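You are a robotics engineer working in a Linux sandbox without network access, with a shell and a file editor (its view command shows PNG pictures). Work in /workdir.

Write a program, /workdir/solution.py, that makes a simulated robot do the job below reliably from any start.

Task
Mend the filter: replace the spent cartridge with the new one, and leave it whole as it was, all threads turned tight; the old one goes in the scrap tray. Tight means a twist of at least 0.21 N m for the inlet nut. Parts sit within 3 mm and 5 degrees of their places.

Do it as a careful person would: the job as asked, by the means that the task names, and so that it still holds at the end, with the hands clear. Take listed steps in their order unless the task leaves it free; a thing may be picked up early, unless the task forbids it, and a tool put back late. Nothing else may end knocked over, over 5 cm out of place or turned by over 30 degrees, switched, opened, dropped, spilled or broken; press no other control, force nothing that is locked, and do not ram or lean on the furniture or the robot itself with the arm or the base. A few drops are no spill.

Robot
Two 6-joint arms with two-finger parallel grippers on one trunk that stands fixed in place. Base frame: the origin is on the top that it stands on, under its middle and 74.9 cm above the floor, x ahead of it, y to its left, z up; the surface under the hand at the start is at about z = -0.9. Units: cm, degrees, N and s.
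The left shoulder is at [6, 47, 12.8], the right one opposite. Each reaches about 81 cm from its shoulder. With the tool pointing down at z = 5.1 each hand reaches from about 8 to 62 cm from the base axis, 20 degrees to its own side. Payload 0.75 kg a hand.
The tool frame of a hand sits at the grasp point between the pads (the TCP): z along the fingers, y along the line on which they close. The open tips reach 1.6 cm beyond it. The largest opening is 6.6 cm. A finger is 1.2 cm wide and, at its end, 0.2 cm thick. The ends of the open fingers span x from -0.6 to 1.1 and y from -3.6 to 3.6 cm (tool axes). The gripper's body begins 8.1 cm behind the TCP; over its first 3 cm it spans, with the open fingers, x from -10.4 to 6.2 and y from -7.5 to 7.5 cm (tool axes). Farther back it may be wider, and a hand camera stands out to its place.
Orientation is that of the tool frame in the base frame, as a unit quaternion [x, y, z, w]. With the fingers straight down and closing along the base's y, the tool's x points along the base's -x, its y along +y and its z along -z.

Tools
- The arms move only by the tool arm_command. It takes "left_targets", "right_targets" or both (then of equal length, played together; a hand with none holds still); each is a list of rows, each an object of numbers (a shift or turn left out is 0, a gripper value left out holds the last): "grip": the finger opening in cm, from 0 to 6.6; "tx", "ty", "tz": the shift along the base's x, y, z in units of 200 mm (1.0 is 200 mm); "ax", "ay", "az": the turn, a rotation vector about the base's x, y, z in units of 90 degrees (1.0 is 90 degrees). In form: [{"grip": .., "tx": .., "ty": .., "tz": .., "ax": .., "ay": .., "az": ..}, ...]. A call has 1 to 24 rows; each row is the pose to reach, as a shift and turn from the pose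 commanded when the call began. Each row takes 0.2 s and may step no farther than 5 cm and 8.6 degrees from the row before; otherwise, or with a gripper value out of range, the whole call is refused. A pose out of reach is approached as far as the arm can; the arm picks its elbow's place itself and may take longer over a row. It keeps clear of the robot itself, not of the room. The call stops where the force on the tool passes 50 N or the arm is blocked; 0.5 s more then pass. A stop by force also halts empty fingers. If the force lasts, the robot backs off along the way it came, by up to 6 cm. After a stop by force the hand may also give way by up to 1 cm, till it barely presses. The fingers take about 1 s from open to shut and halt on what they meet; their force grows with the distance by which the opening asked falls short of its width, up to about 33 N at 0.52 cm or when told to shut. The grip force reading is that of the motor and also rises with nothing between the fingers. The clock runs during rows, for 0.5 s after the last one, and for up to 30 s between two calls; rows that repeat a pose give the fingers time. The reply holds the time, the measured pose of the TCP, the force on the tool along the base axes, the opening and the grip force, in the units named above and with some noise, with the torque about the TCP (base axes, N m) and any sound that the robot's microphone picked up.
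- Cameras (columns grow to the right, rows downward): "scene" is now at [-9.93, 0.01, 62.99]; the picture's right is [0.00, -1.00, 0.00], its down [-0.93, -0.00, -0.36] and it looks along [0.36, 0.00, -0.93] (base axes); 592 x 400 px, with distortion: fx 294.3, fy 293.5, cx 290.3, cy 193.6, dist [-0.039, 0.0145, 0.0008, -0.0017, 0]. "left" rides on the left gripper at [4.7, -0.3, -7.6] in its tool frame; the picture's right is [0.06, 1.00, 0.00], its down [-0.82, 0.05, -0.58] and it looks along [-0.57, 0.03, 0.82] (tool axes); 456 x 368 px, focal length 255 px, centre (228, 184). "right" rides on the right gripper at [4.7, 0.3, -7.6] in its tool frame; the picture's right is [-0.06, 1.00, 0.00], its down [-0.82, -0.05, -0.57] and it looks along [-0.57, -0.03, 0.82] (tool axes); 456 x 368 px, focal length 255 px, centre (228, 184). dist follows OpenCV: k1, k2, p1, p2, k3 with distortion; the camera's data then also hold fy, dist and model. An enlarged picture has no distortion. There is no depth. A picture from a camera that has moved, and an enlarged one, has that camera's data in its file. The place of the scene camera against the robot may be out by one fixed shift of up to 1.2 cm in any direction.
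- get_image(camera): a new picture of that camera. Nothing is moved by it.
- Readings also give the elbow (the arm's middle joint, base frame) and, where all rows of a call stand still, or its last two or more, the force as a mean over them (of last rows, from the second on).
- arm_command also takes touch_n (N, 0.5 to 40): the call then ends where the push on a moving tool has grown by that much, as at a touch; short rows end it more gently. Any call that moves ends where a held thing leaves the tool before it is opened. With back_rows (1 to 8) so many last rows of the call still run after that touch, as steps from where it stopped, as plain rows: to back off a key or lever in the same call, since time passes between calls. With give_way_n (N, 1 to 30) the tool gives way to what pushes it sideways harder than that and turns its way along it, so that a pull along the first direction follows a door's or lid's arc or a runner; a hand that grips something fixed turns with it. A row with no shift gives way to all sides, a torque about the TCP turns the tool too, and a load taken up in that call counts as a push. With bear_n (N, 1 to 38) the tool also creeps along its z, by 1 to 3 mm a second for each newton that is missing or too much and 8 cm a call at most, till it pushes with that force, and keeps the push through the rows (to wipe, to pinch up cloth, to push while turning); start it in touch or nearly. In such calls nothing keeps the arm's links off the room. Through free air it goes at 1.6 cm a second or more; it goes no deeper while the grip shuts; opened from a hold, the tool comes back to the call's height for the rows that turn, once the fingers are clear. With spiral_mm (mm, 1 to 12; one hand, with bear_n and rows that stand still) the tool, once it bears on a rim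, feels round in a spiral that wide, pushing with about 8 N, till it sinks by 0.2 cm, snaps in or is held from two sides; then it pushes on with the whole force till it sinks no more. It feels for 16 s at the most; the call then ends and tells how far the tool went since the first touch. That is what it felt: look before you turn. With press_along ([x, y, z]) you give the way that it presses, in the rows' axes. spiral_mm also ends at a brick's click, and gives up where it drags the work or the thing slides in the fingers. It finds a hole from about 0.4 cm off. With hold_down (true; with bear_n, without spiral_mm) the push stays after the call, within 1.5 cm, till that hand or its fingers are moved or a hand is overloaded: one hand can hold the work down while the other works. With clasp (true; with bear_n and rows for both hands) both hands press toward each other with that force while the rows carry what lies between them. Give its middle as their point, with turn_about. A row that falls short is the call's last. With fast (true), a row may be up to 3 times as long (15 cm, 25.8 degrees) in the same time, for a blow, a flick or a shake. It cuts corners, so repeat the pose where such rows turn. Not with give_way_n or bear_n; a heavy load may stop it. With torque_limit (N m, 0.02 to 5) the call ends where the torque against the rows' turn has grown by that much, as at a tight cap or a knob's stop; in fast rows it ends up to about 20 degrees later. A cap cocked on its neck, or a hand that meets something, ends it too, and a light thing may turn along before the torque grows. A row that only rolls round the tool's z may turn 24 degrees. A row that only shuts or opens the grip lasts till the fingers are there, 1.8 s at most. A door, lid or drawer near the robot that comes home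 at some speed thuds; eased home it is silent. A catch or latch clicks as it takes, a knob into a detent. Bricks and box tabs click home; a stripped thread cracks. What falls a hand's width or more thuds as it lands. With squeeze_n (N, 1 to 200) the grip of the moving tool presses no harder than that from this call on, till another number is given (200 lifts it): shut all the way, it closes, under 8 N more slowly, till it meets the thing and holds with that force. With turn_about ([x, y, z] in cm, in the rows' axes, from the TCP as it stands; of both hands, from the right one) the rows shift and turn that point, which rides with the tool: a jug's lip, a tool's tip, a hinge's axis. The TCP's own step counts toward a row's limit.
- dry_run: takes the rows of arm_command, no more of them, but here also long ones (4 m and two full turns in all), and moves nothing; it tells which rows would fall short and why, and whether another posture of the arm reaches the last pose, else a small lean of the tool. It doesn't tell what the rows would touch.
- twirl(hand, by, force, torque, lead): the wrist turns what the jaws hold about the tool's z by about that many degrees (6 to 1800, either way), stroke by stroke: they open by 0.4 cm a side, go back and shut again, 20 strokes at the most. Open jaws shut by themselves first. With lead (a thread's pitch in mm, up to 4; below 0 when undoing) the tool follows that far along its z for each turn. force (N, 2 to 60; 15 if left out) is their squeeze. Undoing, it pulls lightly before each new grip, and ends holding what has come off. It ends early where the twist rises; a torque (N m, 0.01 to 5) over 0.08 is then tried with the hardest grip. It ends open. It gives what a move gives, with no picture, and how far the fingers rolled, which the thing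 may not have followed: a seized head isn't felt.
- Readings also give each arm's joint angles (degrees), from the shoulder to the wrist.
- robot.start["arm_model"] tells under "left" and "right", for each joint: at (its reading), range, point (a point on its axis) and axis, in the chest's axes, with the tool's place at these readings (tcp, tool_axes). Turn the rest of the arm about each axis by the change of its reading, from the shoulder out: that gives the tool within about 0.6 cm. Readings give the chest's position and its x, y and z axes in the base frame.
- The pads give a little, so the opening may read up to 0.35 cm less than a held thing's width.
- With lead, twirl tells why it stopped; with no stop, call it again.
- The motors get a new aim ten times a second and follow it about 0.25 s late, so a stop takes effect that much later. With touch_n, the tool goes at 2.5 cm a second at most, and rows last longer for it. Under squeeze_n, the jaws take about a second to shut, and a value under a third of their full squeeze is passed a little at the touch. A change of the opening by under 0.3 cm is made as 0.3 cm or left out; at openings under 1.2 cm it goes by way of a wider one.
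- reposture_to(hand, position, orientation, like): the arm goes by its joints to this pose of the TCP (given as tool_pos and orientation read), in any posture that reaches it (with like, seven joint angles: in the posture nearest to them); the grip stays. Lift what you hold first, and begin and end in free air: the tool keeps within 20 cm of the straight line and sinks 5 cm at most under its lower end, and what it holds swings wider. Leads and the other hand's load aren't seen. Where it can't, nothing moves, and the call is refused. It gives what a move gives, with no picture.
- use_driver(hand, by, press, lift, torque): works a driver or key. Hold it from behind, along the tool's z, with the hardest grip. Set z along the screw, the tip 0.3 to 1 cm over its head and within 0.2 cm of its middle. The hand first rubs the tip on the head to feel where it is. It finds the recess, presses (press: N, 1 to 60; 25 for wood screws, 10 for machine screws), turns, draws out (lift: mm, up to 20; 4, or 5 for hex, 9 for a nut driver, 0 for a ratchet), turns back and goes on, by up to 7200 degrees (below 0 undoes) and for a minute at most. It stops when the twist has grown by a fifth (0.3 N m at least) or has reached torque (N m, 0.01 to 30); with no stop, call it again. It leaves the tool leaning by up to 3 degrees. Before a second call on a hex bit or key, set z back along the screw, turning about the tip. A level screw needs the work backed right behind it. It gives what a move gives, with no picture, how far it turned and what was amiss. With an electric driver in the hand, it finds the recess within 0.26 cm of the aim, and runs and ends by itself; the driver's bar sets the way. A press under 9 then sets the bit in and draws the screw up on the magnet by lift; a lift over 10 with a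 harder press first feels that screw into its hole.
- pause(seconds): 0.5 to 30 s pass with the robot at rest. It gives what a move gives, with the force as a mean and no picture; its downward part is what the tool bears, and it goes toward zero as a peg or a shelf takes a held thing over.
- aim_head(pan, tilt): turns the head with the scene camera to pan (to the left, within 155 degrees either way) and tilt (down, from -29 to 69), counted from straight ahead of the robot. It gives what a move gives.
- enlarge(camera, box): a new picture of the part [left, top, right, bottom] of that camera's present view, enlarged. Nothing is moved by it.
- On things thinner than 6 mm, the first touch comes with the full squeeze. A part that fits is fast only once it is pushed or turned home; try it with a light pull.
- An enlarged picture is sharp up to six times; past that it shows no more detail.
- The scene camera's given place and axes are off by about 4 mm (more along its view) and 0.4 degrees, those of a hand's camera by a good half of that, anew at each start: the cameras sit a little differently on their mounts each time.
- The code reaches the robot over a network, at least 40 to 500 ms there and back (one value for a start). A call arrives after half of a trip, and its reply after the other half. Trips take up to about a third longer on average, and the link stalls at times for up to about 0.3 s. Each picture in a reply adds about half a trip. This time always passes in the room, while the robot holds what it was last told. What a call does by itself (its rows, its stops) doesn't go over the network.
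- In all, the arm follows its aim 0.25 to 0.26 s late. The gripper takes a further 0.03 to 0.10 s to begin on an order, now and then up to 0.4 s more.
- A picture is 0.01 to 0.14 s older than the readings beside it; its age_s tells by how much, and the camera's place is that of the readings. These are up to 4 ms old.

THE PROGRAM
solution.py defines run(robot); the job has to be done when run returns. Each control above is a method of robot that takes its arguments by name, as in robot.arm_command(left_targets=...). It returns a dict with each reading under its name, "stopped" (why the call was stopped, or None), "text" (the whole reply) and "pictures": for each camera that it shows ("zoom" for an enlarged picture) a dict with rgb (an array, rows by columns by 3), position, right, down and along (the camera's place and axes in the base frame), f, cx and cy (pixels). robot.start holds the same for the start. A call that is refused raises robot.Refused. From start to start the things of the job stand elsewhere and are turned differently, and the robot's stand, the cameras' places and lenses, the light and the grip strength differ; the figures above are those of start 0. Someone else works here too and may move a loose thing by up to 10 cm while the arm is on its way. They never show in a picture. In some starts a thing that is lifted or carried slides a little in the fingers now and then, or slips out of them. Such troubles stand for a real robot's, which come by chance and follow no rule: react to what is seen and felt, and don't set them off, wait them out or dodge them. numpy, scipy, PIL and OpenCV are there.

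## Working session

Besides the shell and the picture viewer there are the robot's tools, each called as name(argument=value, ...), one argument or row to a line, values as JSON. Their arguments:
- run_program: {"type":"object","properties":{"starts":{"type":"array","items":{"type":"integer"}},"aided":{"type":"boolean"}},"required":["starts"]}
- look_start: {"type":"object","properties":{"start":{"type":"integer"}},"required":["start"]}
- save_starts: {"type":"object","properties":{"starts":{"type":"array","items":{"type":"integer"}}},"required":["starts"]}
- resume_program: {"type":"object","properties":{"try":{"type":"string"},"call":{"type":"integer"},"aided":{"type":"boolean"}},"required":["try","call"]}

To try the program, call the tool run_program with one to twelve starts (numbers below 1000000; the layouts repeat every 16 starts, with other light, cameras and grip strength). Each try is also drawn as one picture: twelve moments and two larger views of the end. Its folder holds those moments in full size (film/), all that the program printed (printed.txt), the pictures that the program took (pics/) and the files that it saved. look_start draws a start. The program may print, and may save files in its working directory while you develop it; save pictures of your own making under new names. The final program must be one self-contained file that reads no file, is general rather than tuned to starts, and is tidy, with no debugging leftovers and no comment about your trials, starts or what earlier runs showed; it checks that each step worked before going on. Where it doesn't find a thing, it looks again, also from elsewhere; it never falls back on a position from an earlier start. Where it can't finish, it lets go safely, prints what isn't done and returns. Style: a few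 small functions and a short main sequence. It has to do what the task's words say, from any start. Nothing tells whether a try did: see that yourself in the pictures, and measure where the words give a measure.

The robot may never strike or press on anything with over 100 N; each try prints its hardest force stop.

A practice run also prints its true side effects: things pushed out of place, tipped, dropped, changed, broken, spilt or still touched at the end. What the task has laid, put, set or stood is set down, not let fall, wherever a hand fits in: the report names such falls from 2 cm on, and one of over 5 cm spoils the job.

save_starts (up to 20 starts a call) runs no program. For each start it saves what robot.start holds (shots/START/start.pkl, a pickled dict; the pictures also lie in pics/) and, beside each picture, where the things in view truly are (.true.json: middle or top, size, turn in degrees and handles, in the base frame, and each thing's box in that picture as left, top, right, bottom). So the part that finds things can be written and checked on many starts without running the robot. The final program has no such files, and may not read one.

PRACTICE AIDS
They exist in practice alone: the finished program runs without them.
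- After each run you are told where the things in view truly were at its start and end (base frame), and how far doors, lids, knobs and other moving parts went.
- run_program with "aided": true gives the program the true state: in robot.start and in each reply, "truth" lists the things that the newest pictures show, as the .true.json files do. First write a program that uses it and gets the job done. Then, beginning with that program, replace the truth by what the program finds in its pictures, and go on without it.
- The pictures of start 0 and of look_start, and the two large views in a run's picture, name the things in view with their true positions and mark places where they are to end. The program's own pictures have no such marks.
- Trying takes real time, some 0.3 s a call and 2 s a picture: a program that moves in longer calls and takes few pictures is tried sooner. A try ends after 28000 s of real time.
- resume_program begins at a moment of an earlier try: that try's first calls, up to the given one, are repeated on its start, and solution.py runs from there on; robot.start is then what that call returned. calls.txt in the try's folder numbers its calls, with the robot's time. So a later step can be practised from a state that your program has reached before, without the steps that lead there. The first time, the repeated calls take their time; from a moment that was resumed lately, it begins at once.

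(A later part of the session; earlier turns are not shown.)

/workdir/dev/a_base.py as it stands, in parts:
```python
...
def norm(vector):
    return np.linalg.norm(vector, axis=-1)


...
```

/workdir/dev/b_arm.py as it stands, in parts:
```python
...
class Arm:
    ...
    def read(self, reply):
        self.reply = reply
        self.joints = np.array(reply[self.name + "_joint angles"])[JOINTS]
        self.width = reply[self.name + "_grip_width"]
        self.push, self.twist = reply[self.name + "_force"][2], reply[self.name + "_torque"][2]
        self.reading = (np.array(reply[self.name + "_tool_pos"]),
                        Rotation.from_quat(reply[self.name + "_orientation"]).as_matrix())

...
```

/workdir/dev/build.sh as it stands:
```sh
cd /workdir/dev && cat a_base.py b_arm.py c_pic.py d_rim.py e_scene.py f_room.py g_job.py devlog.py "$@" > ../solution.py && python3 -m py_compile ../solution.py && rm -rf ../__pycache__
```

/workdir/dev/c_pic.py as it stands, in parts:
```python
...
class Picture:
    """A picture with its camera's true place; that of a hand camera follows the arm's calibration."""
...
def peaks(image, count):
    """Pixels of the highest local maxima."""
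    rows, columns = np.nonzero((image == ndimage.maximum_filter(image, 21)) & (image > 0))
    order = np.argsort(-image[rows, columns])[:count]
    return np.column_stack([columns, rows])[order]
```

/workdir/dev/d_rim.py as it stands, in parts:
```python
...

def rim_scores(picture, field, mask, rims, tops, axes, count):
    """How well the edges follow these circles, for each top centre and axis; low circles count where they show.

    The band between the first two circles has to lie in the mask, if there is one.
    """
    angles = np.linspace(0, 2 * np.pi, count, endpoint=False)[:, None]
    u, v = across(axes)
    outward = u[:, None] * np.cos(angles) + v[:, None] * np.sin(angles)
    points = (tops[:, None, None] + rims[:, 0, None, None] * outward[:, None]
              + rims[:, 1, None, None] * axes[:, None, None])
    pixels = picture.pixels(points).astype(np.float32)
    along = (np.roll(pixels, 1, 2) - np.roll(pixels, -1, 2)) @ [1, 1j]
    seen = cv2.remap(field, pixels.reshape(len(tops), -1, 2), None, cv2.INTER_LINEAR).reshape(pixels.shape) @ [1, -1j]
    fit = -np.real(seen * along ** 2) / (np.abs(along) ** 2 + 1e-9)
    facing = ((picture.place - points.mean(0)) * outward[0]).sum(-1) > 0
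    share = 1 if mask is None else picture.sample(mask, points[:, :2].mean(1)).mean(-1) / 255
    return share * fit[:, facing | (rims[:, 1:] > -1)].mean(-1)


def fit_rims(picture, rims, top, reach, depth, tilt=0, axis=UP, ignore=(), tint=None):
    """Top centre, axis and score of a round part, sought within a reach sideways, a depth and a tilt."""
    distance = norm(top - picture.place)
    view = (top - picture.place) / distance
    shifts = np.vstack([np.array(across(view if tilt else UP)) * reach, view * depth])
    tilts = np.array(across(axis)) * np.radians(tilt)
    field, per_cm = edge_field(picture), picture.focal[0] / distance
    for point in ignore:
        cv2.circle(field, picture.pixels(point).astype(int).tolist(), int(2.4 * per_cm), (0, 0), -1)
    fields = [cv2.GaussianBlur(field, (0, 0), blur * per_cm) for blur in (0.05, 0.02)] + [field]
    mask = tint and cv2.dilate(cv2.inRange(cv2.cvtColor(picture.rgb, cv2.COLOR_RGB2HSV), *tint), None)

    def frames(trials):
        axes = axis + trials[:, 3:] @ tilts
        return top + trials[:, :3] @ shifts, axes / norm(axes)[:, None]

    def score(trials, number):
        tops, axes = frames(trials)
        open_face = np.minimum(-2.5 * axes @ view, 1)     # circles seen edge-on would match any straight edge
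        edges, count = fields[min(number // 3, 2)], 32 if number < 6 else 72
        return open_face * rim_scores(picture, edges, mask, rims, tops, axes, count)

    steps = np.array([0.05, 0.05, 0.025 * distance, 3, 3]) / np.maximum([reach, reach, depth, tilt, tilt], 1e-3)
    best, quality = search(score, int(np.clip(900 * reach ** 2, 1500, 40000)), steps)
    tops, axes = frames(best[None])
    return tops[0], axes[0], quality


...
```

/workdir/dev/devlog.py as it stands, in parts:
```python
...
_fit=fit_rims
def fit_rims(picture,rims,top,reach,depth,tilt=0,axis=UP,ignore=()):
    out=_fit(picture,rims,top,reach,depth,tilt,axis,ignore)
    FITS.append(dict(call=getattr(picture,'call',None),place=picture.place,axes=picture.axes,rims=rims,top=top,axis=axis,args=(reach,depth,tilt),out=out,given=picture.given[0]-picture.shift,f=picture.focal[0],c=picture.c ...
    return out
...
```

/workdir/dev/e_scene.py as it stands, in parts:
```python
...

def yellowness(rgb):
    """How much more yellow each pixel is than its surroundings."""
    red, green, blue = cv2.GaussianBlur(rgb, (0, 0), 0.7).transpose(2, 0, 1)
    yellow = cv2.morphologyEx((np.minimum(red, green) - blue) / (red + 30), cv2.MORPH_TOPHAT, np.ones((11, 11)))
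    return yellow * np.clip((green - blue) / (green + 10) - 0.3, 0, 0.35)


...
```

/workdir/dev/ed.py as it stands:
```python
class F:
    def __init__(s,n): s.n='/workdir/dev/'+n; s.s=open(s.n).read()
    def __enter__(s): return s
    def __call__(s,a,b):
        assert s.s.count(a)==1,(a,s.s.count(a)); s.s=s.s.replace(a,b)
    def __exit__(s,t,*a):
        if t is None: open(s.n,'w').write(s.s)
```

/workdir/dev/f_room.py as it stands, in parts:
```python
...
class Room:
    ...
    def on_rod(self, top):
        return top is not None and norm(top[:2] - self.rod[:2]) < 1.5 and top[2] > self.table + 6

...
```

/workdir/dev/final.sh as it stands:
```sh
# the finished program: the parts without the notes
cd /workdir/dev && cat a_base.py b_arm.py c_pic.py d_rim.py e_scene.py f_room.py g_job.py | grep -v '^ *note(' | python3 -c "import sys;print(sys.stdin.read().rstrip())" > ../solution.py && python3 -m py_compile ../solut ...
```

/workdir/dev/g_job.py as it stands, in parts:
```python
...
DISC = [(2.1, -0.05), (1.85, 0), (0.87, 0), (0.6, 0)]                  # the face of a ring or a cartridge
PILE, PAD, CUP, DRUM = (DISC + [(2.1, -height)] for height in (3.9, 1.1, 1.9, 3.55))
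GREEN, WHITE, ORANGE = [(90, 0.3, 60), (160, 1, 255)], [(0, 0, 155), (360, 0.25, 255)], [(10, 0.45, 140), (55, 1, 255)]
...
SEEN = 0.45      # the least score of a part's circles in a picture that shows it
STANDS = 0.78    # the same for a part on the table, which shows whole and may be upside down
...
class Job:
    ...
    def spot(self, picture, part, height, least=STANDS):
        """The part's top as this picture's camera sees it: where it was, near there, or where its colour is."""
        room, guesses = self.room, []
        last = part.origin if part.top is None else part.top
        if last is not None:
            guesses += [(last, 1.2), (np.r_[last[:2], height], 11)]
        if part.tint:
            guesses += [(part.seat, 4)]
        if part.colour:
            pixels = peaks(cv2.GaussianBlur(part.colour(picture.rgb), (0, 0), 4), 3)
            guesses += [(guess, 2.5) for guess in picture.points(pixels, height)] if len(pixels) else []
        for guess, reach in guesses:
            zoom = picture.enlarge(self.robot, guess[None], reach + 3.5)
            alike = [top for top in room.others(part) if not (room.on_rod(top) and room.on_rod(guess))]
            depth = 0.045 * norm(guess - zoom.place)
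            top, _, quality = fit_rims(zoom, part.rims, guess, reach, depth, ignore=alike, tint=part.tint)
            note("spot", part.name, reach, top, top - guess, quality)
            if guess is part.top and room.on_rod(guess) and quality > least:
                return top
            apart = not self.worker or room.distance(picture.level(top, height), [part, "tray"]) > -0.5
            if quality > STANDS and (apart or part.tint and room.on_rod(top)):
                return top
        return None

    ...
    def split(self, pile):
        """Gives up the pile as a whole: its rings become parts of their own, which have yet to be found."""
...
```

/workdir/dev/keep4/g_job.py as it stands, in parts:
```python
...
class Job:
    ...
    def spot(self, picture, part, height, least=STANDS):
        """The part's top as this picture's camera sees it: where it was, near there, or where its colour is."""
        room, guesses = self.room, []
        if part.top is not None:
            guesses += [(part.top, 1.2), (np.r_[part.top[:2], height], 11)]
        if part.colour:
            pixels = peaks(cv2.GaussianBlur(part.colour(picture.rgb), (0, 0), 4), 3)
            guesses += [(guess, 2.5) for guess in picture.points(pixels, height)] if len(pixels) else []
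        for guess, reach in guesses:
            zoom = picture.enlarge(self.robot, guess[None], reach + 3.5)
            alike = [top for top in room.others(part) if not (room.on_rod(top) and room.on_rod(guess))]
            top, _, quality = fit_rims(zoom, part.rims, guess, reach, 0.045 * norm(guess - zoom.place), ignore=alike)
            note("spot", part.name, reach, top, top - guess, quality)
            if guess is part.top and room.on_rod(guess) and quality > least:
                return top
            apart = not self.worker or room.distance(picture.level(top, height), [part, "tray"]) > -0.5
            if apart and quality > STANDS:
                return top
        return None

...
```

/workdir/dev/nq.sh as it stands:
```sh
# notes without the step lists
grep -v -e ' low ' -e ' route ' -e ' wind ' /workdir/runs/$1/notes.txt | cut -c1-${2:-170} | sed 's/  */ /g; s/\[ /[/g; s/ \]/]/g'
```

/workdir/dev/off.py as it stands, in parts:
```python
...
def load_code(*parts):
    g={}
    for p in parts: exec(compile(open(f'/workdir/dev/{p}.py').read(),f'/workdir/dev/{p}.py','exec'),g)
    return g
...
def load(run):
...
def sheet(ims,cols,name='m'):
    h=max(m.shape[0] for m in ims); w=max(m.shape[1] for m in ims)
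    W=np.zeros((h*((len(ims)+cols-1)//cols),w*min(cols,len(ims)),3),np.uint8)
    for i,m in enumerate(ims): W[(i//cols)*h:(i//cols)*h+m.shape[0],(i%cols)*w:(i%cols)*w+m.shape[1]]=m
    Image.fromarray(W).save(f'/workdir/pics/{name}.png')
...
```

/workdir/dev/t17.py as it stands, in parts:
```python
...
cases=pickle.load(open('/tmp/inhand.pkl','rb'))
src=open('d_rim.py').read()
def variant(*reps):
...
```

```bash
cd /workdir/dev; sed -i 's/def fit_rims(picture,rims,top,reach,depth,tilt=0,axis=UP,ignore=()):/def fit_rims(picture,rims,top,reach,depth,tilt=0,axis=UP,ignore=(),tint=None):/; s/out=_fit(picture,rims,top,reach,depth,tilt,axis,ignore)/out=_fit(picture,rims,top,reach,depth,tilt,axis,ignore,tint)/; s/args=(reach,depth,tilt),out=out/args=(reach,depth,tilt),tint=tint,out=out/' devlog.py; sh build.sh x_split.py
cat > t36.py <<'EOF'
from off import *
G=load_code('a_base','b_arm','c_pic','d_rim','e_scene','f_room','g_job'); globals().update(G)
def P(n):
    f=f'/workdir/runs/075_start6010/pics/{n}_zoom'; j=json.load(open(f+'.json')); j['rgb']=np.array(Image.open(f+'.png').convert('RGB')); return Picture(j)
for n,g,reach in ((257,[34,30,1],11),(248,[34.5,29.5,1],2.8),(281,[20,10.6,9],4),(269,[20,10.6,9],1.2)):
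    p=P(n)
    for name,rims,t in (('green',DISC,GREEN),('white',PAD,WHITE),('orange',CUP,ORANGE)):
        t0=time.time(); print(n,name,fit_rims(p,np.array(rims),np.array(g,float),reach,2.5,tint=t),round(time.time()-t0,2))
EOF
python3 t36.py
```

```text
257 green (array([36.4 , 29.86, -0.46]), array([0., 0., 1.]), np.float64(1.3097794109194207)) 0.57
257 white (array([36.55, 30.25, -0.9 ]), array([0., 0., 1.]), np.float64(0.45506574539578715)) 0.57
257 orange (array([25.5 , 27.03, -0.9 ]), array([0., 0., 1.]), np.float64(0.12798374528962075)) 0.58
248 green (array([35.24, 28.6 ,  1.69]), array([0., 0., 1.]), np.float64(1.5096217857478642)) 0.14
248 white (array([35.71, 28.22,  0.5 ]), array([0., 0., 1.]), np.float64(0.41904076536227824)) 0.16
248 orange (array([34.5, 29.5,  1. ]), array([0., 0., 1.]), np.float64(0.0)) 0.17
281 green (array([20. , 10.6,  9. ]), array([0., 0., 1.]), np.float64(0.0)) 0.22
281 white (array([20.47, 11.29,  8.31]), array([0., 0., 1.]), np.float64(0.21355119259705246)) 0.25
281 orange (array([20.89, 11.17,  7.91]), array([0., 0., 1.]), np.float64(0.8295526162751273)) 0.25
269 green (array([20. , 10.6,  9. ]), array([0., 0., 1.]), np.float64(0.0)) 0.09
269 white (array([19.84,  9.99,  9.08]), array([0., 0., 1.]), np.float64(0.15742593882278896)) 0.1
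269 orange (array([19.5 , 10.66,  9.7 ]), array([0., 0., 1.]), np.float64(0.6053773877332298)) 0.1
```

run_program(
  starts=[400,401,402,403,404,405,406,407],
  aided=true,
)

```text
start 400: the program ran to its end; ended at 619 s after 369 calls; force stops 0; side effects: none; picture: runs/083_start400/film.png
truly, at the start (base frame, cm): new cartridge middle [9.6, -3.0, 0.9], turned 155.0 degrees; filter housing middle [9.9, 11.0, 7.5], turned -100.0 degrees; inlet nut middle [9.9, 11.0, 13.3], turned -94.0 degrees; scrap top [1.1, -23.0, -0.5], turned -100.0 degrees; leaflet middle [32.3, -2.2, 13.2], turned -84.0 degrees
truly, at the end (base frame, cm): outlet screen middle [10.0, 11.0, 3.5], turned -101.0 degrees; new cartridge middle [9.9, 11.0, 5.7], turned -99.0 degrees; mineral bead cup middle [10.0, 11.1, 8.4], turned -114.0 degrees; sediment pad middle [9.9, 11.1, 9.9], turned -114.0 degrees; inlet screen middle [9.9, 11.1, 10.9], turned -114.0 degrees; filter housing middle [-5.0, 15.9, 3.6], turned -126.0 degrees; inlet nut middle [4.9, 26.1, 0.3], turned 99.0 degrees; spent cartridge middle [1.0, -22.7, 1.3], turned -131.0 degrees; scrap top [1.1, -22.8, -0.5], turned -100.0 degrees
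Stopped, as RINGS DONE. Not done: housing fitted to the filter; inlet nut fitted to the filter.

start 401: the program ran to its end; ended at 562 s after 351 calls; force stops 0; side effects: none; picture: runs/083_start401/film.png
truly, at the start (base frame, cm): new cartridge middle [8.6, -9.6, 1.2], turned -152.0 degrees; filter housing middle [17.4, 9.0, 7.8], turned -94.0 degrees; inlet nut middle [17.4, 9.0, 13.7], turned 126.0 degrees; scrap top [12.0, -25.8, -0.2], turned -94.0 degrees; leaflet middle [44.8, 6.5, 13.4], turned -114.0 degrees; scrap tray middle [12.0, -25.8, 1.1], turned -94.0 degrees
truly, at the end (base frame, cm): outlet screen middle [17.3, 9.0, 3.8], turned -94.0 degrees; new cartridge middle [17.3, 8.9, 6.0], turned -139.0 degrees; mineral bead cup middle [17.3, 8.9, 8.7], turned -110.0 degrees; sediment pad middle [17.4, 8.9, 10.2], turned -110.0 degrees; inlet screen middle [17.4, 8.9, 11.2], turned -111.0 degrees; filter housing middle [21.9, 24.2, 3.9], turned -75.0 degrees; inlet nut middle [5.7, 20.1, 0.6], turned 15.0 degrees; spent cartridge middle [11.9, -25.9, 1.6], turned -143.0 degrees; scrap top [12.0, -25.8, -0.2], turned -94.0 degrees; scrap tray middle [12.0, -25.8, 1.1], turned -94.0 degrees
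Stopped, as RINGS DONE. Not done: housing fitted to the filter; inlet nut fitted to the filter.

start 402: the program ran to its end; ended at 882 s after 476 calls; force stops 0; side effects: none; picture: runs/083_start402/film.png
truly, at the start (base frame, cm): new cartridge middle [9.3, -7.4, 1.3], turned -179.0 degrees; filter housing middle [12.4, 10.3, 8.2], turned -90.0 degrees; inlet nut middle [12.4, 10.3, 14.2], turned -90.0 degrees; scrap top [9.2, -24.6, -0.2], turned -90.0 degrees; leaflet middle [33.6, 14.0, 13.4], turned -75.0 degrees; scrap tray middle [9.2, -24.6, 1.2], turned -90.0 degrees
truly, at the end (base frame, cm): outlet screen middle [12.4, 10.3, 4.0], turned -90.0 degrees; new cartridge middle [9.3, -7.4, 1.3], turned -179.0 degrees; mineral bead cup middle [12.4, 10.3, 9.2], turned -95.0 degrees; sediment pad middle [12.4, 10.3, 10.8], turned -95.0 degrees; inlet screen middle [-5.6, 28.4, -0.1], turned -136.0 degrees; filter housing middle [8.1, 26.2, 4.1], turned -94.0 degrees; inlet nut middle [-1.7, 18.0, 0.7], turned -30.0 degrees; spent cartridge middle [12.4, 10.3, 6.3], turned -90.0 degrees; scrap top [9.2, -24.6, -0.2], turned -90.0 degrees; leaflet middle [33.6, 14.0, 13.4], turned -75.0 degrees; scrap tray middle [9.2, -24.6, 1.2], turned -90.0 degrees
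drop pile of rings; Stopped, as the bead cup is nowhere to be seen. Not done: pile of rings set aside; spent cartridge put in the scrap tray; new cartridge fitted to the filter; pile of rings fitted to the filter; housing fitted to the filter; inlet nut fitted to the filter.

start 403: the program ran to its end; ended at 1111 s after 658 calls; force stops 0; side effects: none; picture: runs/083_start403/film.png
truly, at the start (base frame, cm): new cartridge middle [16.7, -8.2, 1.0], turned 142.0 degrees; filter housing middle [14.4, 8.7, 7.7], turned -99.0 degrees; inlet nut middle [14.4, 8.7, 13.5], turned 56.0 degrees; scrap top [5.8, -25.3, -0.5], turned -99.0 degrees; leaflet middle [44.2, 17.1, 11.6], turned -104.0 degrees; scrap tray middle [5.8, -25.3, 0.8], turned -99.0 degrees
truly, at the end (base frame, cm): outlet screen middle [14.4, 8.7, 3.6], turned -101.0 degrees; new cartridge middle [14.4, 8.7, 5.9], turned 144.0 degrees; mineral bead cup middle [14.4, 8.7, 8.6], turned -102.0 degrees; sediment pad middle [14.4, 8.7, 10.1], turned -116.0 degrees; inlet screen middle [14.4, 8.8, 11.1], turned -92.0 degrees; filter housing middle [7.7, 23.8, 3.7], turned -109.0 degrees; inlet nut middle [19.6, 24.0, 0.4], turned 138.0 degrees; spent cartridge middle [5.8, -25.2, 1.3], turned -136.0 degrees; scrap top [5.8, -25.3, -0.5], turned -99.0 degrees; leaflet middle [44.2, 17.1, 11.6], turned -104.0 degrees; scrap tray middle [5.8, -25.3, 0.8], turned -99.0 degrees
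drop pile of rings; Stopped, as RINGS DONE. Not done: housing fitted to the filter; inlet nut fitted to the filter.

start 404: the program ran to its end; ended at 1164 s after 662 calls; force stops 0; side effects: none; picture: runs/083_start404/film.png
truly, at the start (base frame, cm): new cartridge middle [8.3, -9.4, 1.8], turned 59.0 degrees; filter housing middle [10.7, 9.0, 8.7], turned -96.0 degrees; inlet nut middle [10.7, 9.0, 14.9], turned -139.0 degrees; scrap top [4.3, -25.5, 0.4], turned -96.0 degrees; leaflet middle [35.3, -0.8, 13.3], turned -84.0 degrees; scrap tray middle [4.3, -25.5, 1.8], turned -96.0 degrees
truly, at the end (base frame, cm): outlet screen middle [10.7, 9.0, 4.5], turned -95.0 degrees; new cartridge middle [10.7, 9.0, 6.8], turned 64.0 degrees; mineral bead cup middle [10.7, 9.0, 9.6], turned -110.0 degrees; sediment pad middle [10.7, 9.0, 11.2], turned -108.0 degrees; inlet screen middle [10.7, 9.0, 12.3], turned -110.0 degrees; filter housing middle [14.0, 25.7, 4.6], turned -82.0 degrees; inlet nut middle [3.8, 23.8, 1.2], turned -3.0 degrees; spent cartridge middle [4.3, -24.8, 2.2], turned -131.0 degrees; scrap top [4.3, -25.5, 0.4], turned -96.0 degrees; scrap tray middle [4.3, -25.5, 1.8], turned -96.0 degrees
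drop pile of rings; Stopped, as RINGS DONE. Not done: housing fitted to the filter; inlet nut fitted to the filter.

start 405: the program ran to its end; ended at 1059 s after 662 calls; force stops 0; side effects: none; picture: runs/083_start405/film.png
truly, at the start (base frame, cm): new cartridge middle [27.8, 7.3, 0.9], turned -83.0 degrees; filter housing middle [19.8, 11.9, 7.6], turned -93.0 degrees; inlet nut middle [19.8, 11.9, 13.7], turned 64.0 degrees; scrap top [15.2, -22.9, -0.6], turned -93.0 degrees; leaflet middle [43.9, -2.3, 11.5], turned -89.0 degrees; scrap tray middle [15.2, -22.9, 0.7], turned -93.0 degrees
truly, at the end (base frame, cm): outlet screen middle [19.8, 11.9, 3.5], turned -92.0 degrees; new cartridge middle [19.8, 12.0, 5.8], turned -105.0 degrees; mineral bead cup middle [19.8, 11.9, 8.6], turned -84.0 degrees; sediment pad middle [19.7, 12.0, 10.1], turned -101.0 degrees; inlet screen middle [19.8, 12.0, 11.2], turned -99.0 degrees; filter housing middle [21.0, 28.3, 3.6], turned -76.0 degrees; inlet nut middle [9.0, 23.9, 0.3], turned -101.0 degrees; spent cartridge middle [13.9, -22.9, 1.3], turned -143.0 degrees; scrap top [15.2, -22.9, -0.6], turned -93.0 degrees; scrap tray middle [15.2, -22.9, 0.7], turned -93.0 degrees
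drop pile of rings; Stopped, as RINGS DONE. Not done: housing fitted to the filter; inlet nut fitted to the filter.

start 406: the program ran to its end; ended at 575 s after 358 calls; force stops 0; side effects: none; picture: runs/083_start406/film.png
truly, at the start (base frame, cm): new cartridge middle [12.8, -8.5, 1.2], turned -123.0 degrees; filter housing middle [12.6, 12.6, 8.2], turned -100.0 degrees; inlet nut middle [12.6, 12.6, 14.5], turned -37.0 degrees; scrap top [3.7, -21.4, -0.3], turned -100.0 degrees; leaflet middle [39.3, 14.1, 12.4], turned -118.0 degrees
truly, at the end (base frame, cm): outlet screen middle [12.6, 12.6, 3.9], turned -100.0 degrees; new cartridge middle [12.6, 12.6, 6.3], turned -104.0 degrees; mineral bead cup middle [12.6, 12.6, 9.2], turned -85.0 degrees; sediment pad middle [12.6, 12.6, 10.8], turned -84.0 degrees; inlet screen middle [12.6, 12.6, 11.8], turned -85.0 degrees; filter housing middle [21.5, 26.2, 4.0], turned -74.0 degrees; inlet nut middle [-0.6, 21.8, 0.6], turned 150.0 degrees; spent cartridge middle [3.3, -21.0, 1.6], turned -133.0 degrees; scrap top [3.7, -21.4, -0.3], turned -100.0 degrees; leaflet middle [39.3, 14.1, 12.4], turned -118.0 degrees; scrap tray middle [3.7, -21.4, 1.0], turned -100.0 degrees
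Stopped, as RINGS DONE. Not done: housing fitted to the filter; inlet nut fitted to the filter.

start 407: the program ran to its end; ended at 1004 s after 524 calls; force stops 0; side effects: none; picture: runs/083_start407/film.png
truly, at the start (base frame, cm): new cartridge middle [23.7, 7.1, 1.7], turned -136.0 degrees; filter housing middle [13.4, 8.3, 8.6], turned -78.0 degrees; inlet nut middle [13.4, 8.3, 14.6], turned 46.0 degrees; scrap top [22.2, -12.8, 0.3], turned -163.0 degrees; leaflet middle [45.1, 18.4, 13.7], turned -73.0 degrees; scrap tray middle [22.2, -12.8, 1.5], turned -163.0 degrees
truly, at the end (base frame, cm): outlet screen middle [13.4, 8.3, 4.5], turned -78.0 degrees; new cartridge middle [13.4, 8.4, 6.8], turned 166.0 degrees; mineral bead cup middle [9.3, 15.7, 1.1], turned -83.0 degrees; sediment pad middle [8.3, 25.1, 0.5], turned 78.0 degrees; filter housing middle [18.2, 24.0, 4.6], turned -61.0 degrees; inlet nut middle [2.1, 19.7, 1.2], turned 112.0 degrees; spent cartridge middle [21.6, -12.4, 2.1], turned -95.0 degrees; scrap top [22.2, -12.8, 0.3], turned -163.0 degrees; leaflet middle [45.1, 18.4, 13.7], turned -73.0 degrees; scrap tray middle [22.2, -12.8, 1.5], turned -163.0 degrees
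drop pile of rings; Stopped, as the inlet screen is nowhere to be seen. Not done: pile of rings fitted to the filter; housing fitted to the filter; inlet nut fitted to the filter.
```

```bash
cd /workdir/dev; cat > rg.sh <<'EOF'
sh /workdir/dev/nq.sh $1 150 | awk '/DROP/{p=1} p' | grep -v -e "spot inlet nut" -e "spot housing" -e "spot new" -e "spot spent" -e " views " -e " down " -e " thread " -e " plan [a-su-z]" | sed 's/inlet screen/screen/; s/sediment pad/pad/; s/bead cup/cup/; s/pile of rings/pile/' | sed -E 's/(spot [a-z]+ [0-9.]+ \[[^]]*\]) \[[^]]*\]/\1/'
EOF
sh rg.sh 083_start402 | head -75; echo; sh rg.sh 083_start407 | grep -v spot | head -20; python3 - <<'EOF'
import pickle
s,log=pickle.load(open('/workdir/runs/083_start407/log.pkl','rb'))
seq=[(k+1,t['centre'],t['tilt']) for k,(_,_,q) in enumerate(log) for t in q.get('truth',[]) if 'inlet screen' in t['name']]
print(seq[-3:])
EOF
```

```text
[208] DROP pile [13.17, 10.28, 13.1] 4.15
[208] MISSED a part has left the left hand
[218] in hand pile [0.12 -0.04 3.07] [-2.1 0.25 0.03] 1.36 4.15
[239] look pile [-5.69 28.36 -0.01] [-0.04 -0.01 -0.08] 1.58
[239] MISSED the pile lacks a ring
[247] spot pile 1.20 [-6.04 28.15 -0.43] 1.65
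[256] spot screen 1.20 [-6.04 28.16 -0.43] 1.83
[256] LOCATED screen [-6.06 28.03 -0.17]
[257] spot pad 1.20 [-5.79 29.67 -3.73] 0.33
[258] spot pad 11 [-5.91 29.25 -2.77] 0.77
[259] spot pad 4 [12.06 9.89 10.44] 0.73
[260] spot cup 1.20 [-5.66 28.37 -2.04] 0.00
[261] spot cup 11 [-1.67 18.42 -1.34] 0.06
[262] spot cup 4 [12.04 9.93 7.27] 0.11
[265] spot screen 1.20 [-6.04 28.18 -0.47] 1.83
[268] fallen screen [-6.06 28.03 -0.17] [-5.7 28.34 -0.] [-0. -0.01 1.] 1.80
[270] fallen screen [-6.06 28.03 -0.17] [-5.66 28.29 -0.03] [-0. -0. 1.] 1.63
[278] spot screen 1.20 [-6.03 28.21 -0.52] 1.83
[279] spot pad 1.20 [-5.79 29.67 -3.73] 0.32
[280] spot pad 11 [-5.91 29.25 -2.77] 0.77
[281] spot pad 4 [12.06 9.9 10.43] 0.73
[282] spot cup 1.20 [-5.66 28.37 -2.04] 0.00
[283] spot cup 11 [-1.64 18.41 -1.32] 0.06
[284] spot cup 4 [12.04 9.93 7.27] 0.11
[287] spot pad 1.20 [-5.79 29.67 -3.73] 0.32
[288] spot pad 11 [-5.91 29.25 -2.77] 0.77
[289] spot pad 4 [12.07 9.9 10.41] 0.73
[293] fallen pad [-5.99 26.95 1.1] [-6.15 28.18 -0.61] [-0.2 -0.05 0.98] 0.54
[295] fallen pad [-5.99 26.95 1.1] [-5.09 28.39 0.65] [1. 0.01 -0.06] 0.63
[298] fallen pad [-5.99 26.95 1.1] [-5.49 28.2 -0.37] [0.01 -0.14 0.99] 0.15
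[301] fallen pad [-5.99 26.95 1.1] [-5.91 28.92 -0.46] [-0.01 0.11 0.99] 0.57
[303] fallen pad [-5.99 26.95 1.1] [-6. 28.47 -0.28] [-0.04 0.08 1.] 0.66
[306] fallen pad [-5.99 26.95 1.1] [-2.86 24.06 1.8] [0.7 -0.05 -0.71] 0.01
[308] fallen pad [-5.99 26.95 1.1] [-6.82 23.69 2.34] [-0.28 -0.75 -0.6] 0.01
[311] fallen pad [-5.99 26.95 1.1] [-6.24 28.76 -0.86] [-0.01 0.2 0.98] 0.59
[314] fallen pad [-5.99 26.95 1.1] [-7.04 27.04 4.06] [0.82 -0.43 -0.38] 0.01
[317] fallen pad [-5.99 26.95 1.1] [-6.32 28.52 -0.63] [-0.11 0.07 0.99] 0.68
[319] look pad [-6.25 28.53 -1.36] [0.07 0.01 -0.73] 0.55
[319] MISSED the pad is not where it was
[329] spot screen 1.20 [-6.03 28.21 -0.52] 1.83
[330] spot pad 1.20 [-5.85 29.48 -3.47] 0.30
[331] spot pad 11 [-5.92 29.25 -2.77] 0.74
[332] spot pad 4 [12.06 9.89 10.44] 0.73
[333] spot cup 1.20 [-5.66 28.37 -2.04] 0.00
[334] spot cup 11 [-1.66 18.43 -1.36] 0.06
[335] spot cup 4 [12.04 9.93 7.27] 0.11
[338] spot pad 1.20 [-5.93 29.5 -3.47] 0.30
[339] spot pad 11 [-5.92 29.25 -2.77] 0.75
[340] spot pad 4 [11.93 9.87 10.67] 0.73
[344] fallen pad [-5.99 26.95 1.1] [-5.91 27.9 -0.68] [-0.14 -0.17 0.97] 0.48
[346] fallen pad [-5.99 26.95 1.1] [-5.47 28.23 -0.24] [0.11 0.01 0.99] 0.17
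[349] fallen pad [-5.99 26.95 1.1] [-6.24 28.62 -0.81] [-0.05 0.02 1.] 0.59
[352] fallen pad [-5.99 26.95 1.1] [-5.68 28.4 -0.02] [0.14 -0.1 0.98] 0.01
[355] fallen pad [-5.99 26.95 1.1] [-6.24 28.35 -0.42] [-0.12 -0.04 0.99] 0.56
[358] fallen pad [-5.99 26.95 1.1] [-4.44 22.56 1.58] [0.38 0.91 -0.16] 0.04
[361] fallen pad [-5.99 26.95 1.1] [-6.27 28.63 -0.66] [-0.17 -0.05 0.98] 0.57
[363] fallen pad [-5.99 26.95 1.1] [-5.77 28.63 -0.17] [-0.08 0.05 1.] 0.56
[366] fallen pad [-5.99 26.95 1.1] [-4.76 22.78 1.5] [-0.82 0.48 -0.3] 0.03
[368] fallen pad [-5.99 26.95 1.1] [-3.9 26.53 3.89] [0.67 -0.64 -0.37] 0.00
[370] fallen pad [-5.99 26.95 1.1] [-5.32 28.32 -0.35] [0.02 0.06 1.] 0.03
[373] fallen pad [-5.99 26.95 1.1] [-5.84 28.58 -0.25] [-0.13 -0.02 0.99] 0.67
[378] spot pad 1.20 [-5.89 29.48 -3.47] 0.30
[379] spot pad 11 [-5.92 29.25 -2.77] 0.74
[380] spot pad 4 [12.06 9.9 10.43] 0.73
[383] spot pad 1.20 [-5.31 28.81 -3.47] 0.34
[384] spot pad 11 [-5.39 28.63 -2.77] 0.88
[384] LOCATED pad [-5.71 27.59 0.04]
[390] spot screen 1.20 [-6.05 28.17 -0.45] 1.83
[391] spot pad 1.20 [-5.92 29.17 -2.77] 0.28
[392] spot pad 11 [-5.92 29.25 -2.77] 0.71
[393] spot pad 4 [12.09 9.92 10.35] 0.73
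[394] spot cup 1.20 [-5.66 28.37 -2.04] 0.00
[395] spot cup 11 [-1.48 18.15 -0.76] 0.06
[396] spot cup 4 [12.04 9.92 7.27] 0.11
[399] spot cup 1.20 [-5.66 28.37 -2.04] 0.00

[343] DROP pile [12.13, 12.68, 19.14] 0.00
[343] MISSED a part has left the left hand
[369] LOCATED cup [9.21 16.04 1.76]
[378] fallen screen [9.2 15.43 1.97] [9.2 15.43 2.22] [0. 0. 1.] 0.00
[380] fallen screen [9.2 15.43 1.97] [9.2 15.43 2.22] [0. 0. 1.] 0.00
[382] fallen screen [9.2 15.43 1.97] [9.2 15.43 2.22] [0. 0. 1.] 0.00
[384] fallen screen [9.2 15.43 1.97] [9.2 15.43 2.22] [0. 0. 1.] -0.00
[386] fallen screen [9.2 15.43 1.97] [9.2 15.43 2.22] [0. 0. 1.] 0.00
[388] fallen screen [9.2 15.43 1.97] [9.2 15.43 2.22] [0. 0. 1.] 0.00
[391] fallen screen [9.2 15.43 1.97] [9.2 15.43 2.22] [0. 0. 1.] 0.00
[393] fallen screen [9.2 15.43 1.97] [9.2 15.43 2.22] [0. 0. 1.] -0.00
[395] fallen screen [9.2 15.43 1.97] [9.2 15.43 2.22] [0. 0. 1.] 0.00
[397] fallen screen [9.2 15.43 1.97] [9.2 15.43 2.22] [0. 0. 1.] 0.00
[399] fallen screen [9.2 15.43 1.97] [9.2 15.43 2.22] [0. 0. 1.] 0.00
[401] fallen screen [9.2 15.43 1.97] [9.2 15.43 2.22] [0. 0. 1.] 0.00
[403] fallen screen [7.93 24.56 1.97] [7.93 24.56 2.22] [0. 0. 1.] 0.00
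[406] fallen screen [7.93 24.56 1.97] [7.93 24.56 2.22] [0. 0. 1.] 0.00
[409] fallen screen [7.93 24.56 1.97] [7.93 24.56 2.22] [0. 0. 1.] 0.00
[411] fallen screen [7.93 24.56 1.97] [7.93 24.56 2.22] [0. 0. 1.] 0.00
[413] fallen screen [7.93 24.56 1.97] [7.93 24.56 2.22] [0. 0. 1.] 0.00
[(503, [44.5, 55.0, 0.4], 180), (504, [44.5, 55.0, 0.4], 180), (505, [44.5, 55.0, 0.4], 180)]
```

```bash
cd /workdir/dev; cat > t37.py <<'EOF'
import re,sys,glob,pickle,numpy as np,collections
R=collections.defaultdict(list)
for d in sorted(sum((glob.glob(f'/workdir/runs/{b}_start*') for b in sys.argv[1:]),[])):
    s,log=pickle.load(open(d+'/log.pkl','rb')); t=open(d+'/notes.txt').read()
    T=collections.defaultdict(list)
    for k,(_,_,q) in enumerate(log):
        for x in q.get('truth',[]):
            if 'centre' in x: T[x['name'].replace('mineral ','')].append((k+1,np.array(x['centre'])))
    for m in re.finditer(r'\[(\d+)\] (spot|look|fallen|in hand) (inlet screen|sediment pad|bead cup)(.*)',t):
        v=[np.array(a.split(),float) for a in re.findall(r'\[(.*?)\]',m[4])]; q=float(m[4].split(']')[-1].split()[0])
        top=v[1] if m[2]=='fallen' else v[0]
        tr=min(T[m[3]],key=lambda e:abs(e[0]-int(m[1])))[1]
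        ok=m[2]=='in hand' or np.linalg.norm((top-tr)[:2])<(1.6 if m[2]=='spot' else .8)
        R[m[3],m[2],'true' if ok else 'false','rod' if top[2]>5 else 'table'].append(q)
for k in sorted(R): print(k,len(R[k]),np.percentile(R[k],[0,10,50,90,100]).round(2))
EOF
python3 t37.py 083; for r in 403 404 405; do echo == $r; sh rg.sh 083_start$r | grep -e DROP -e MISSED -e grasp -e seated -e "plan turn" -e SOUND -e "in hand"; done
```

```text
('bead cup', 'fallen', 'false', 'table') 14 [0.   0.   0.   0.94 1.46]
('bead cup', 'fallen', 'true', 'table') 4 [1.26 1.31 1.46 1.49 1.49]
('bead cup', 'in hand', 'true', 'table') 8 [1.02 1.2  1.35 1.37 1.37]
('bead cup', 'look', 'false', 'rod') 2 [0.86 0.87 0.9  0.92 0.93]
('bead cup', 'look', 'false', 'table') 2 [1.51 1.52 1.55 1.58 1.59]
('bead cup', 'look', 'true', 'rod') 2 [0.85 0.85 0.86 0.86 0.86]
('bead cup', 'look', 'true', 'table') 2 [1.48 1.48 1.48 1.48 1.48]
('bead cup', 'spot', 'false', 'rod') 13 [0.   0.   0.06 0.14 0.14]
('bead cup', 'spot', 'false', 'table') 43 [0.   0.   0.   0.06 0.11]
('bead cup', 'spot', 'true', 'rod') 13 [0.   0.02 0.11 0.78 0.94]
('bead cup', 'spot', 'true', 'table') 9 [1.06 1.28 1.34 1.34 1.35]
('inlet screen', 'fallen', 'false', 'table') 44 [ 0.    0.   -0.    1.62  1.78]
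('inlet screen', 'fallen', 'true', 'table') 10 [1.5  1.59 1.64 1.71 1.8 ]
('inlet screen', 'in hand', 'true', 'table') 6 [1.46 1.46 1.48 1.52 1.55]
('inlet screen', 'look', 'false', 'rod') 1 [1.17 1.17 1.17 1.17 1.17]
('inlet screen', 'look', 'false', 'table') 1 [1.78 1.78 1.78 1.78 1.78]
('inlet screen', 'look', 'true', 'rod') 2 [1.21 1.21 1.23 1.24 1.24]
('inlet screen', 'look', 'true', 'table') 2 [1.72 1.72 1.72 1.73 1.73]
('inlet screen', 'spot', 'false', 'rod') 14 [ 0.  0. -0. -0.  0.]
('inlet screen', 'spot', 'false', 'table') 26 [0. 0. 0. 0. 0.]
('inlet screen', 'spot', 'true', 'table') 35 [1.35 1.63 1.66 1.83 1.83]
('sediment pad', 'fallen', 'false', 'table') 40 [0.   0.01 0.48 1.11 1.23]
('sediment pad', 'fallen', 'true', 'table') 8 [0.84 0.96 1.16 1.21 1.27]
('sediment pad', 'in hand', 'true', 'table') 12 [0.97 1.   1.05 1.14 1.15]
('sediment pad', 'look', 'false', 'rod') 2 [0.82 0.82 0.84 0.85 0.85]
('sediment pad', 'look', 'false', 'table') 3 [0.55 0.69 1.26 1.28 1.28]
('sediment pad', 'look', 'true', 'rod') 2 [0.77 0.77 0.79 0.81 0.81]
('sediment pad', 'look', 'true', 'table') 6 [1.22 1.23 1.25 1.27 1.28]
('sediment pad', 'spot', 'false', 'rod') 4 [0.17 0.18 0.21 0.21 0.21]
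('sediment pad', 'spot', 'false', 'table') 30 [0.02 0.28 0.36 0.81 0.88]
('sediment pad', 'spot', 'true', 'rod') 9 [0.73 0.73 0.73 0.84 0.84]
('sediment pad', 'spot', 'true', 'table') 18 [1.04 1.04 1.21 1.21 1.22]
== 403
[365] DROP pile [-1.87, 14.3, 4.76] 4.09
[365] MISSED a part has left the left hand
[375] in hand pile [0.15 0.02 3.23] [0.92 0.85 0.02] 1.39 4.06
[396] MISSED the pile lacks a ring
[455] grasp pad [0.1 0.06 -0.14 0.01 0.47 0.08] 4.09 4.26
[457] in hand pad [-0.03 0.04 0.01] [1.49 0.51 0.01] 1.00 4.09
[460] in hand pad [0. 0.01 0.01] [0.69 -1.27 0.02] 1.06 4.09
[498] grasp cup [0.18 0.03 0.06 0.2 0.65 -0.19] 4.12 4.26
[500] in hand cup [-0.06 0.12 -0.01] [1.02 -0.14 -0.] 1.28 4.12
[503] in hand cup [-0.03 0.01 -0.01] [0.32 0.35 0.] 1.35 4.12
[542] seated cup [-0.02 0.03 0.]
[563] grasp pad [-0.02 0.08 -0.16 0.17 0.06 -0.15] 4.06 4.26
[565] in hand pad [-0.01 0. -0.17] [1.7 0.14 0.02] 1.14 4.06
[568] in hand pad [-0. 0.02 0.05] [-0.1 -0.43 -0.] 1.05 4.06
[602] seated pad [-0.04 0.05 0.09]
[620] grasp screen [-0.01 0. -0.04 0.91 0.4 -0.23] 4.03 4.26
[622] in hand screen [-0.01 0. -0.04] [-0.15 0.29 0.] 1.50 4.03
[625] in hand screen [0.03 0.01 0.] [1.08 0.01 -0.] 1.46 4.03
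[655] seated screen [0.01 0.02 0.02]
== 404
[340] DROP pile [-4.05, 13.98, 4.78] 4.24
[340] MISSED a part has left the left hand
[350] in hand pile [0.06 0.05 2.75] [0.53 0.02 0.] 1.37 4.24
[373] MISSED the pile lacks a ring
[462] grasp pad [-0. 0.1 -0.08 0.02 0.13 -0.11] 4.24 4.38
[464] in hand pad [-0.1 -0.03 -0.11] [-0.12 -0.43 0.] 1.04 4.24
[468] in hand pad [0.02 0.07 -0.02] [1.46 -0.13 0.01] 1.00 4.24
[506] grasp cup [0.01 0.08 -0.02 -0.25 0.02 0.1] 4.24 4.38
[508] in hand cup [-0.05 -0. -0.08] [0.56 -0.08 0.] 1.31 4.24
[511] in hand cup [-0.01 0.05 -0.02] [0.36 -0.02 0.] 1.35 4.24
[550] seated cup [-0. 0.05 -0.23]
[571] grasp pad [0.18 0.16 -0.28 -0.25 -0.14 -0.16] 4.24 4.38
[573] in hand pad [-0.02 0.03 0.02] [0.6 -0.07 0.01] 1.15 4.24
[576] in hand pad [0.02 -0.04 0.02] [-0.41 -0.29 -0.] 1.04 4.24
[607] seated pad [0.01 -0.01 -0.27]
[626] grasp screen [-0.16 -0.07 -0.08 0.05 0.44 -0.03] 4.24 4.38
[628] in hand screen [-0.11 -0.14 -0.13] [0.59 -0.13 -0.] 1.48 4.24
[631] in hand screen [0.04 -0.04 0.01] [0.24 -0.55 0.] 1.48 4.24
[659] seated screen [0.01 0.01 -0.18]
== 405
[170] DROP pile [19.47, 11.04, 18.31] 0.00
[170] MISSED a part has left the left hand
[180] MISSED the pile is not where it was
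[229] grasp pad [0.04 0.05 -0.15 0.2 0.03 -0.05] 4.05 4.31
[231] in hand pad [-0.02 0.15 -0.01] [1.12 -0.29 0.01] 1.05 4.05
[234] in hand pad [0.02 -0.02 -0.06] [-0.34 0.14 -0.01] 0.97 4.05
[264] grasp cup [0.01 -0.04 -0.08 0.24 -0.13 -0.13] 4.05 4.31
[266] in hand cup [0.01 0.18 -0.06] [0.75 0.33 0.01] 1.02 4.05
[269] in hand cup [0.01 -0.02 0.01] [-0.02 0.06 0.] 1.34 4.05
[353] grasp spent cartridge [0.01 -0.07 -0.11 0.26 0.06 0.05] 4.12 4.31
[358] in hand spent cartridge [0. -0.01 -0.15] [1.63 -0.52 -0.69] 0.93 4.12
[397] grasp new cartridge [-0.19 0.1 -0.17 -0.21 0.03 -0.01] 4.15 4.31
[399] in hand new cartridge [-0.08 0. -0.09] [0.33 0.27 0.] 1.34 4.15
[402] in hand new cartridge [0.02 -0. 0.01] [0.05 -0.4 -0.] 1.35 4.15
[455] seated new cartridge [0.03 0.05 -0.13]
[510] grasp cup [-0.05 0.18 -0.14 -0.11 -0.14 -0.4] 4.05 4.31
[512] in hand cup [0.02 0.12 -0.1] [1.57 -0.14 0.02] 1.37 4.05
[515] in hand cup [-0.03 -0.04 0.05] [-0.75 0.57 -0.01] 1.37 4.05
[552] seated cup [0.01 0.02 -0.16]
[572] grasp pad [0.01 0.08 -0.08 -0.24 0.22 -0.15] 4.17 4.31
[574] in hand pad [-0.05 -0.09 -0.16] [0.78 0.67 0.01] 1.13 4.17
[577] in hand pad [-0.02 0.01 0.02] [-0.38 -0.64 -0.01] 1.05 4.17
[610] seated pad [0.02 0.01 -0.16]
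[629] grasp screen [0.2 0.16 -0.26 -0.32 0.35 0.26] 4.17 4.31
[631] in hand screen [-0.08 -0.01 0.01] [0.69 0.66 -0.01] 1.55 4.17
[634] in hand screen [0.01 -0.04 -0.01] [-0.13 0.43 0.] 1.46 4.17
[659] seated screen [0.03 0.01 -0.15]
```

```bash
cd /workdir/dev; python3 - <<'EOF'
from ed import F
with F('f_room.py') as r:
    r('''        if part.tint:
            return []
''','')
with F('d_rim.py') as r:
    r('''    mask = tint and cv2.dilate(cv2.inRange(cv2.cvtColor(picture.rgb, cv2.COLOR_RGB2HSV), *tint), None)
''','''    mask = tint and tinted(picture.rgb, tint)
''')
    r('.mean(-1) / 255','.mean(-1)')
    r('''def rim_scores(''','''def tinted(rgb, tint):
    """A mask of the pixels in and next to this range of hue, saturation and value."""
    return cv2.dilate(cv2.inRange(cv2.cvtColor(rgb, cv2.COLOR_RGB2HSV), *tint), None).astype(np.float32) / 255


def rim_scores(''')
with F('g_job.py') as r:
    r('''        if part.colour:
            pixels = peaks(cv2.GaussianBlur(part.colour(picture.rgb), (0, 0), 4), 3)
''','''        if part.colour or part.tint:
            marks = part.colour(picture.rgb) if part.colour else patches(tinted(picture.rgb, part.tint), 25)
            pixels = peaks(cv2.GaussianBlur(marks, (0, 0), 4), 3)
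''')
    r('''            if guess is part.top and room.on_rod(guess) and quality > least:
                return top
''','''            if guess is part.top and room.on_rod(guess) and quality > least:
                return top
            if part.tint and room.on_rod(top) and quality > SEEN:
                return top
''')
    r('if quality > STANDS and (apart or part.tint and room.on_rod(top)):','if apart and quality > STANDS:')
with F('e_scene.py') as r:
    r('''def yellowness(''','''def patches(image, size):
    """What stands out from its surroundings in patches of less than this size."""
    return cv2.morphologyEx(image, cv2.MORPH_TOPHAT, np.ones((size, size)))


def yellowness(''')
    r('''cv2.morphologyEx((np.minimum(red, green) - blue) / (red + 30), cv2.MORPH_TOPHAT, np.ones((11, 11)))''','''patches((np.minimum(red, green) - blue) / (red + 30), 11)''')
EOF
cat > t38.py <<'EOF'
from off import *
G=load_code('a_base','b_arm','c_pic','d_rim','e_scene','f_room','g_job'); globals().update(G)
ims=[]
for run,idx in (('083_start407',[-4,-2]),('083_start405',[-12]),('083_start403',[-8])):
  S=sorted(glob.glob(f'/workdir/runs/{run}/pics/*_scene.png'))
  for i in idx:
    rgb=np.array(Image.open(S[i]).convert('RGB')); im=rgb.copy()
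    for t,c in ((GREEN,(0,255,0)),(WHITE,(0,0,255)),(ORANGE,(255,0,255))):
        for k,p in enumerate(peaks(cv2.GaussianBlur(patches(tinted(rgb.astype(np.float32),t),25),(0,0),4),3)): cv2.circle(im,p.tolist(),12+k,c,1)
    ims.append(im)
sheet(ims,2)
EOF
python3 t38.py
```

```text
(no output)
```

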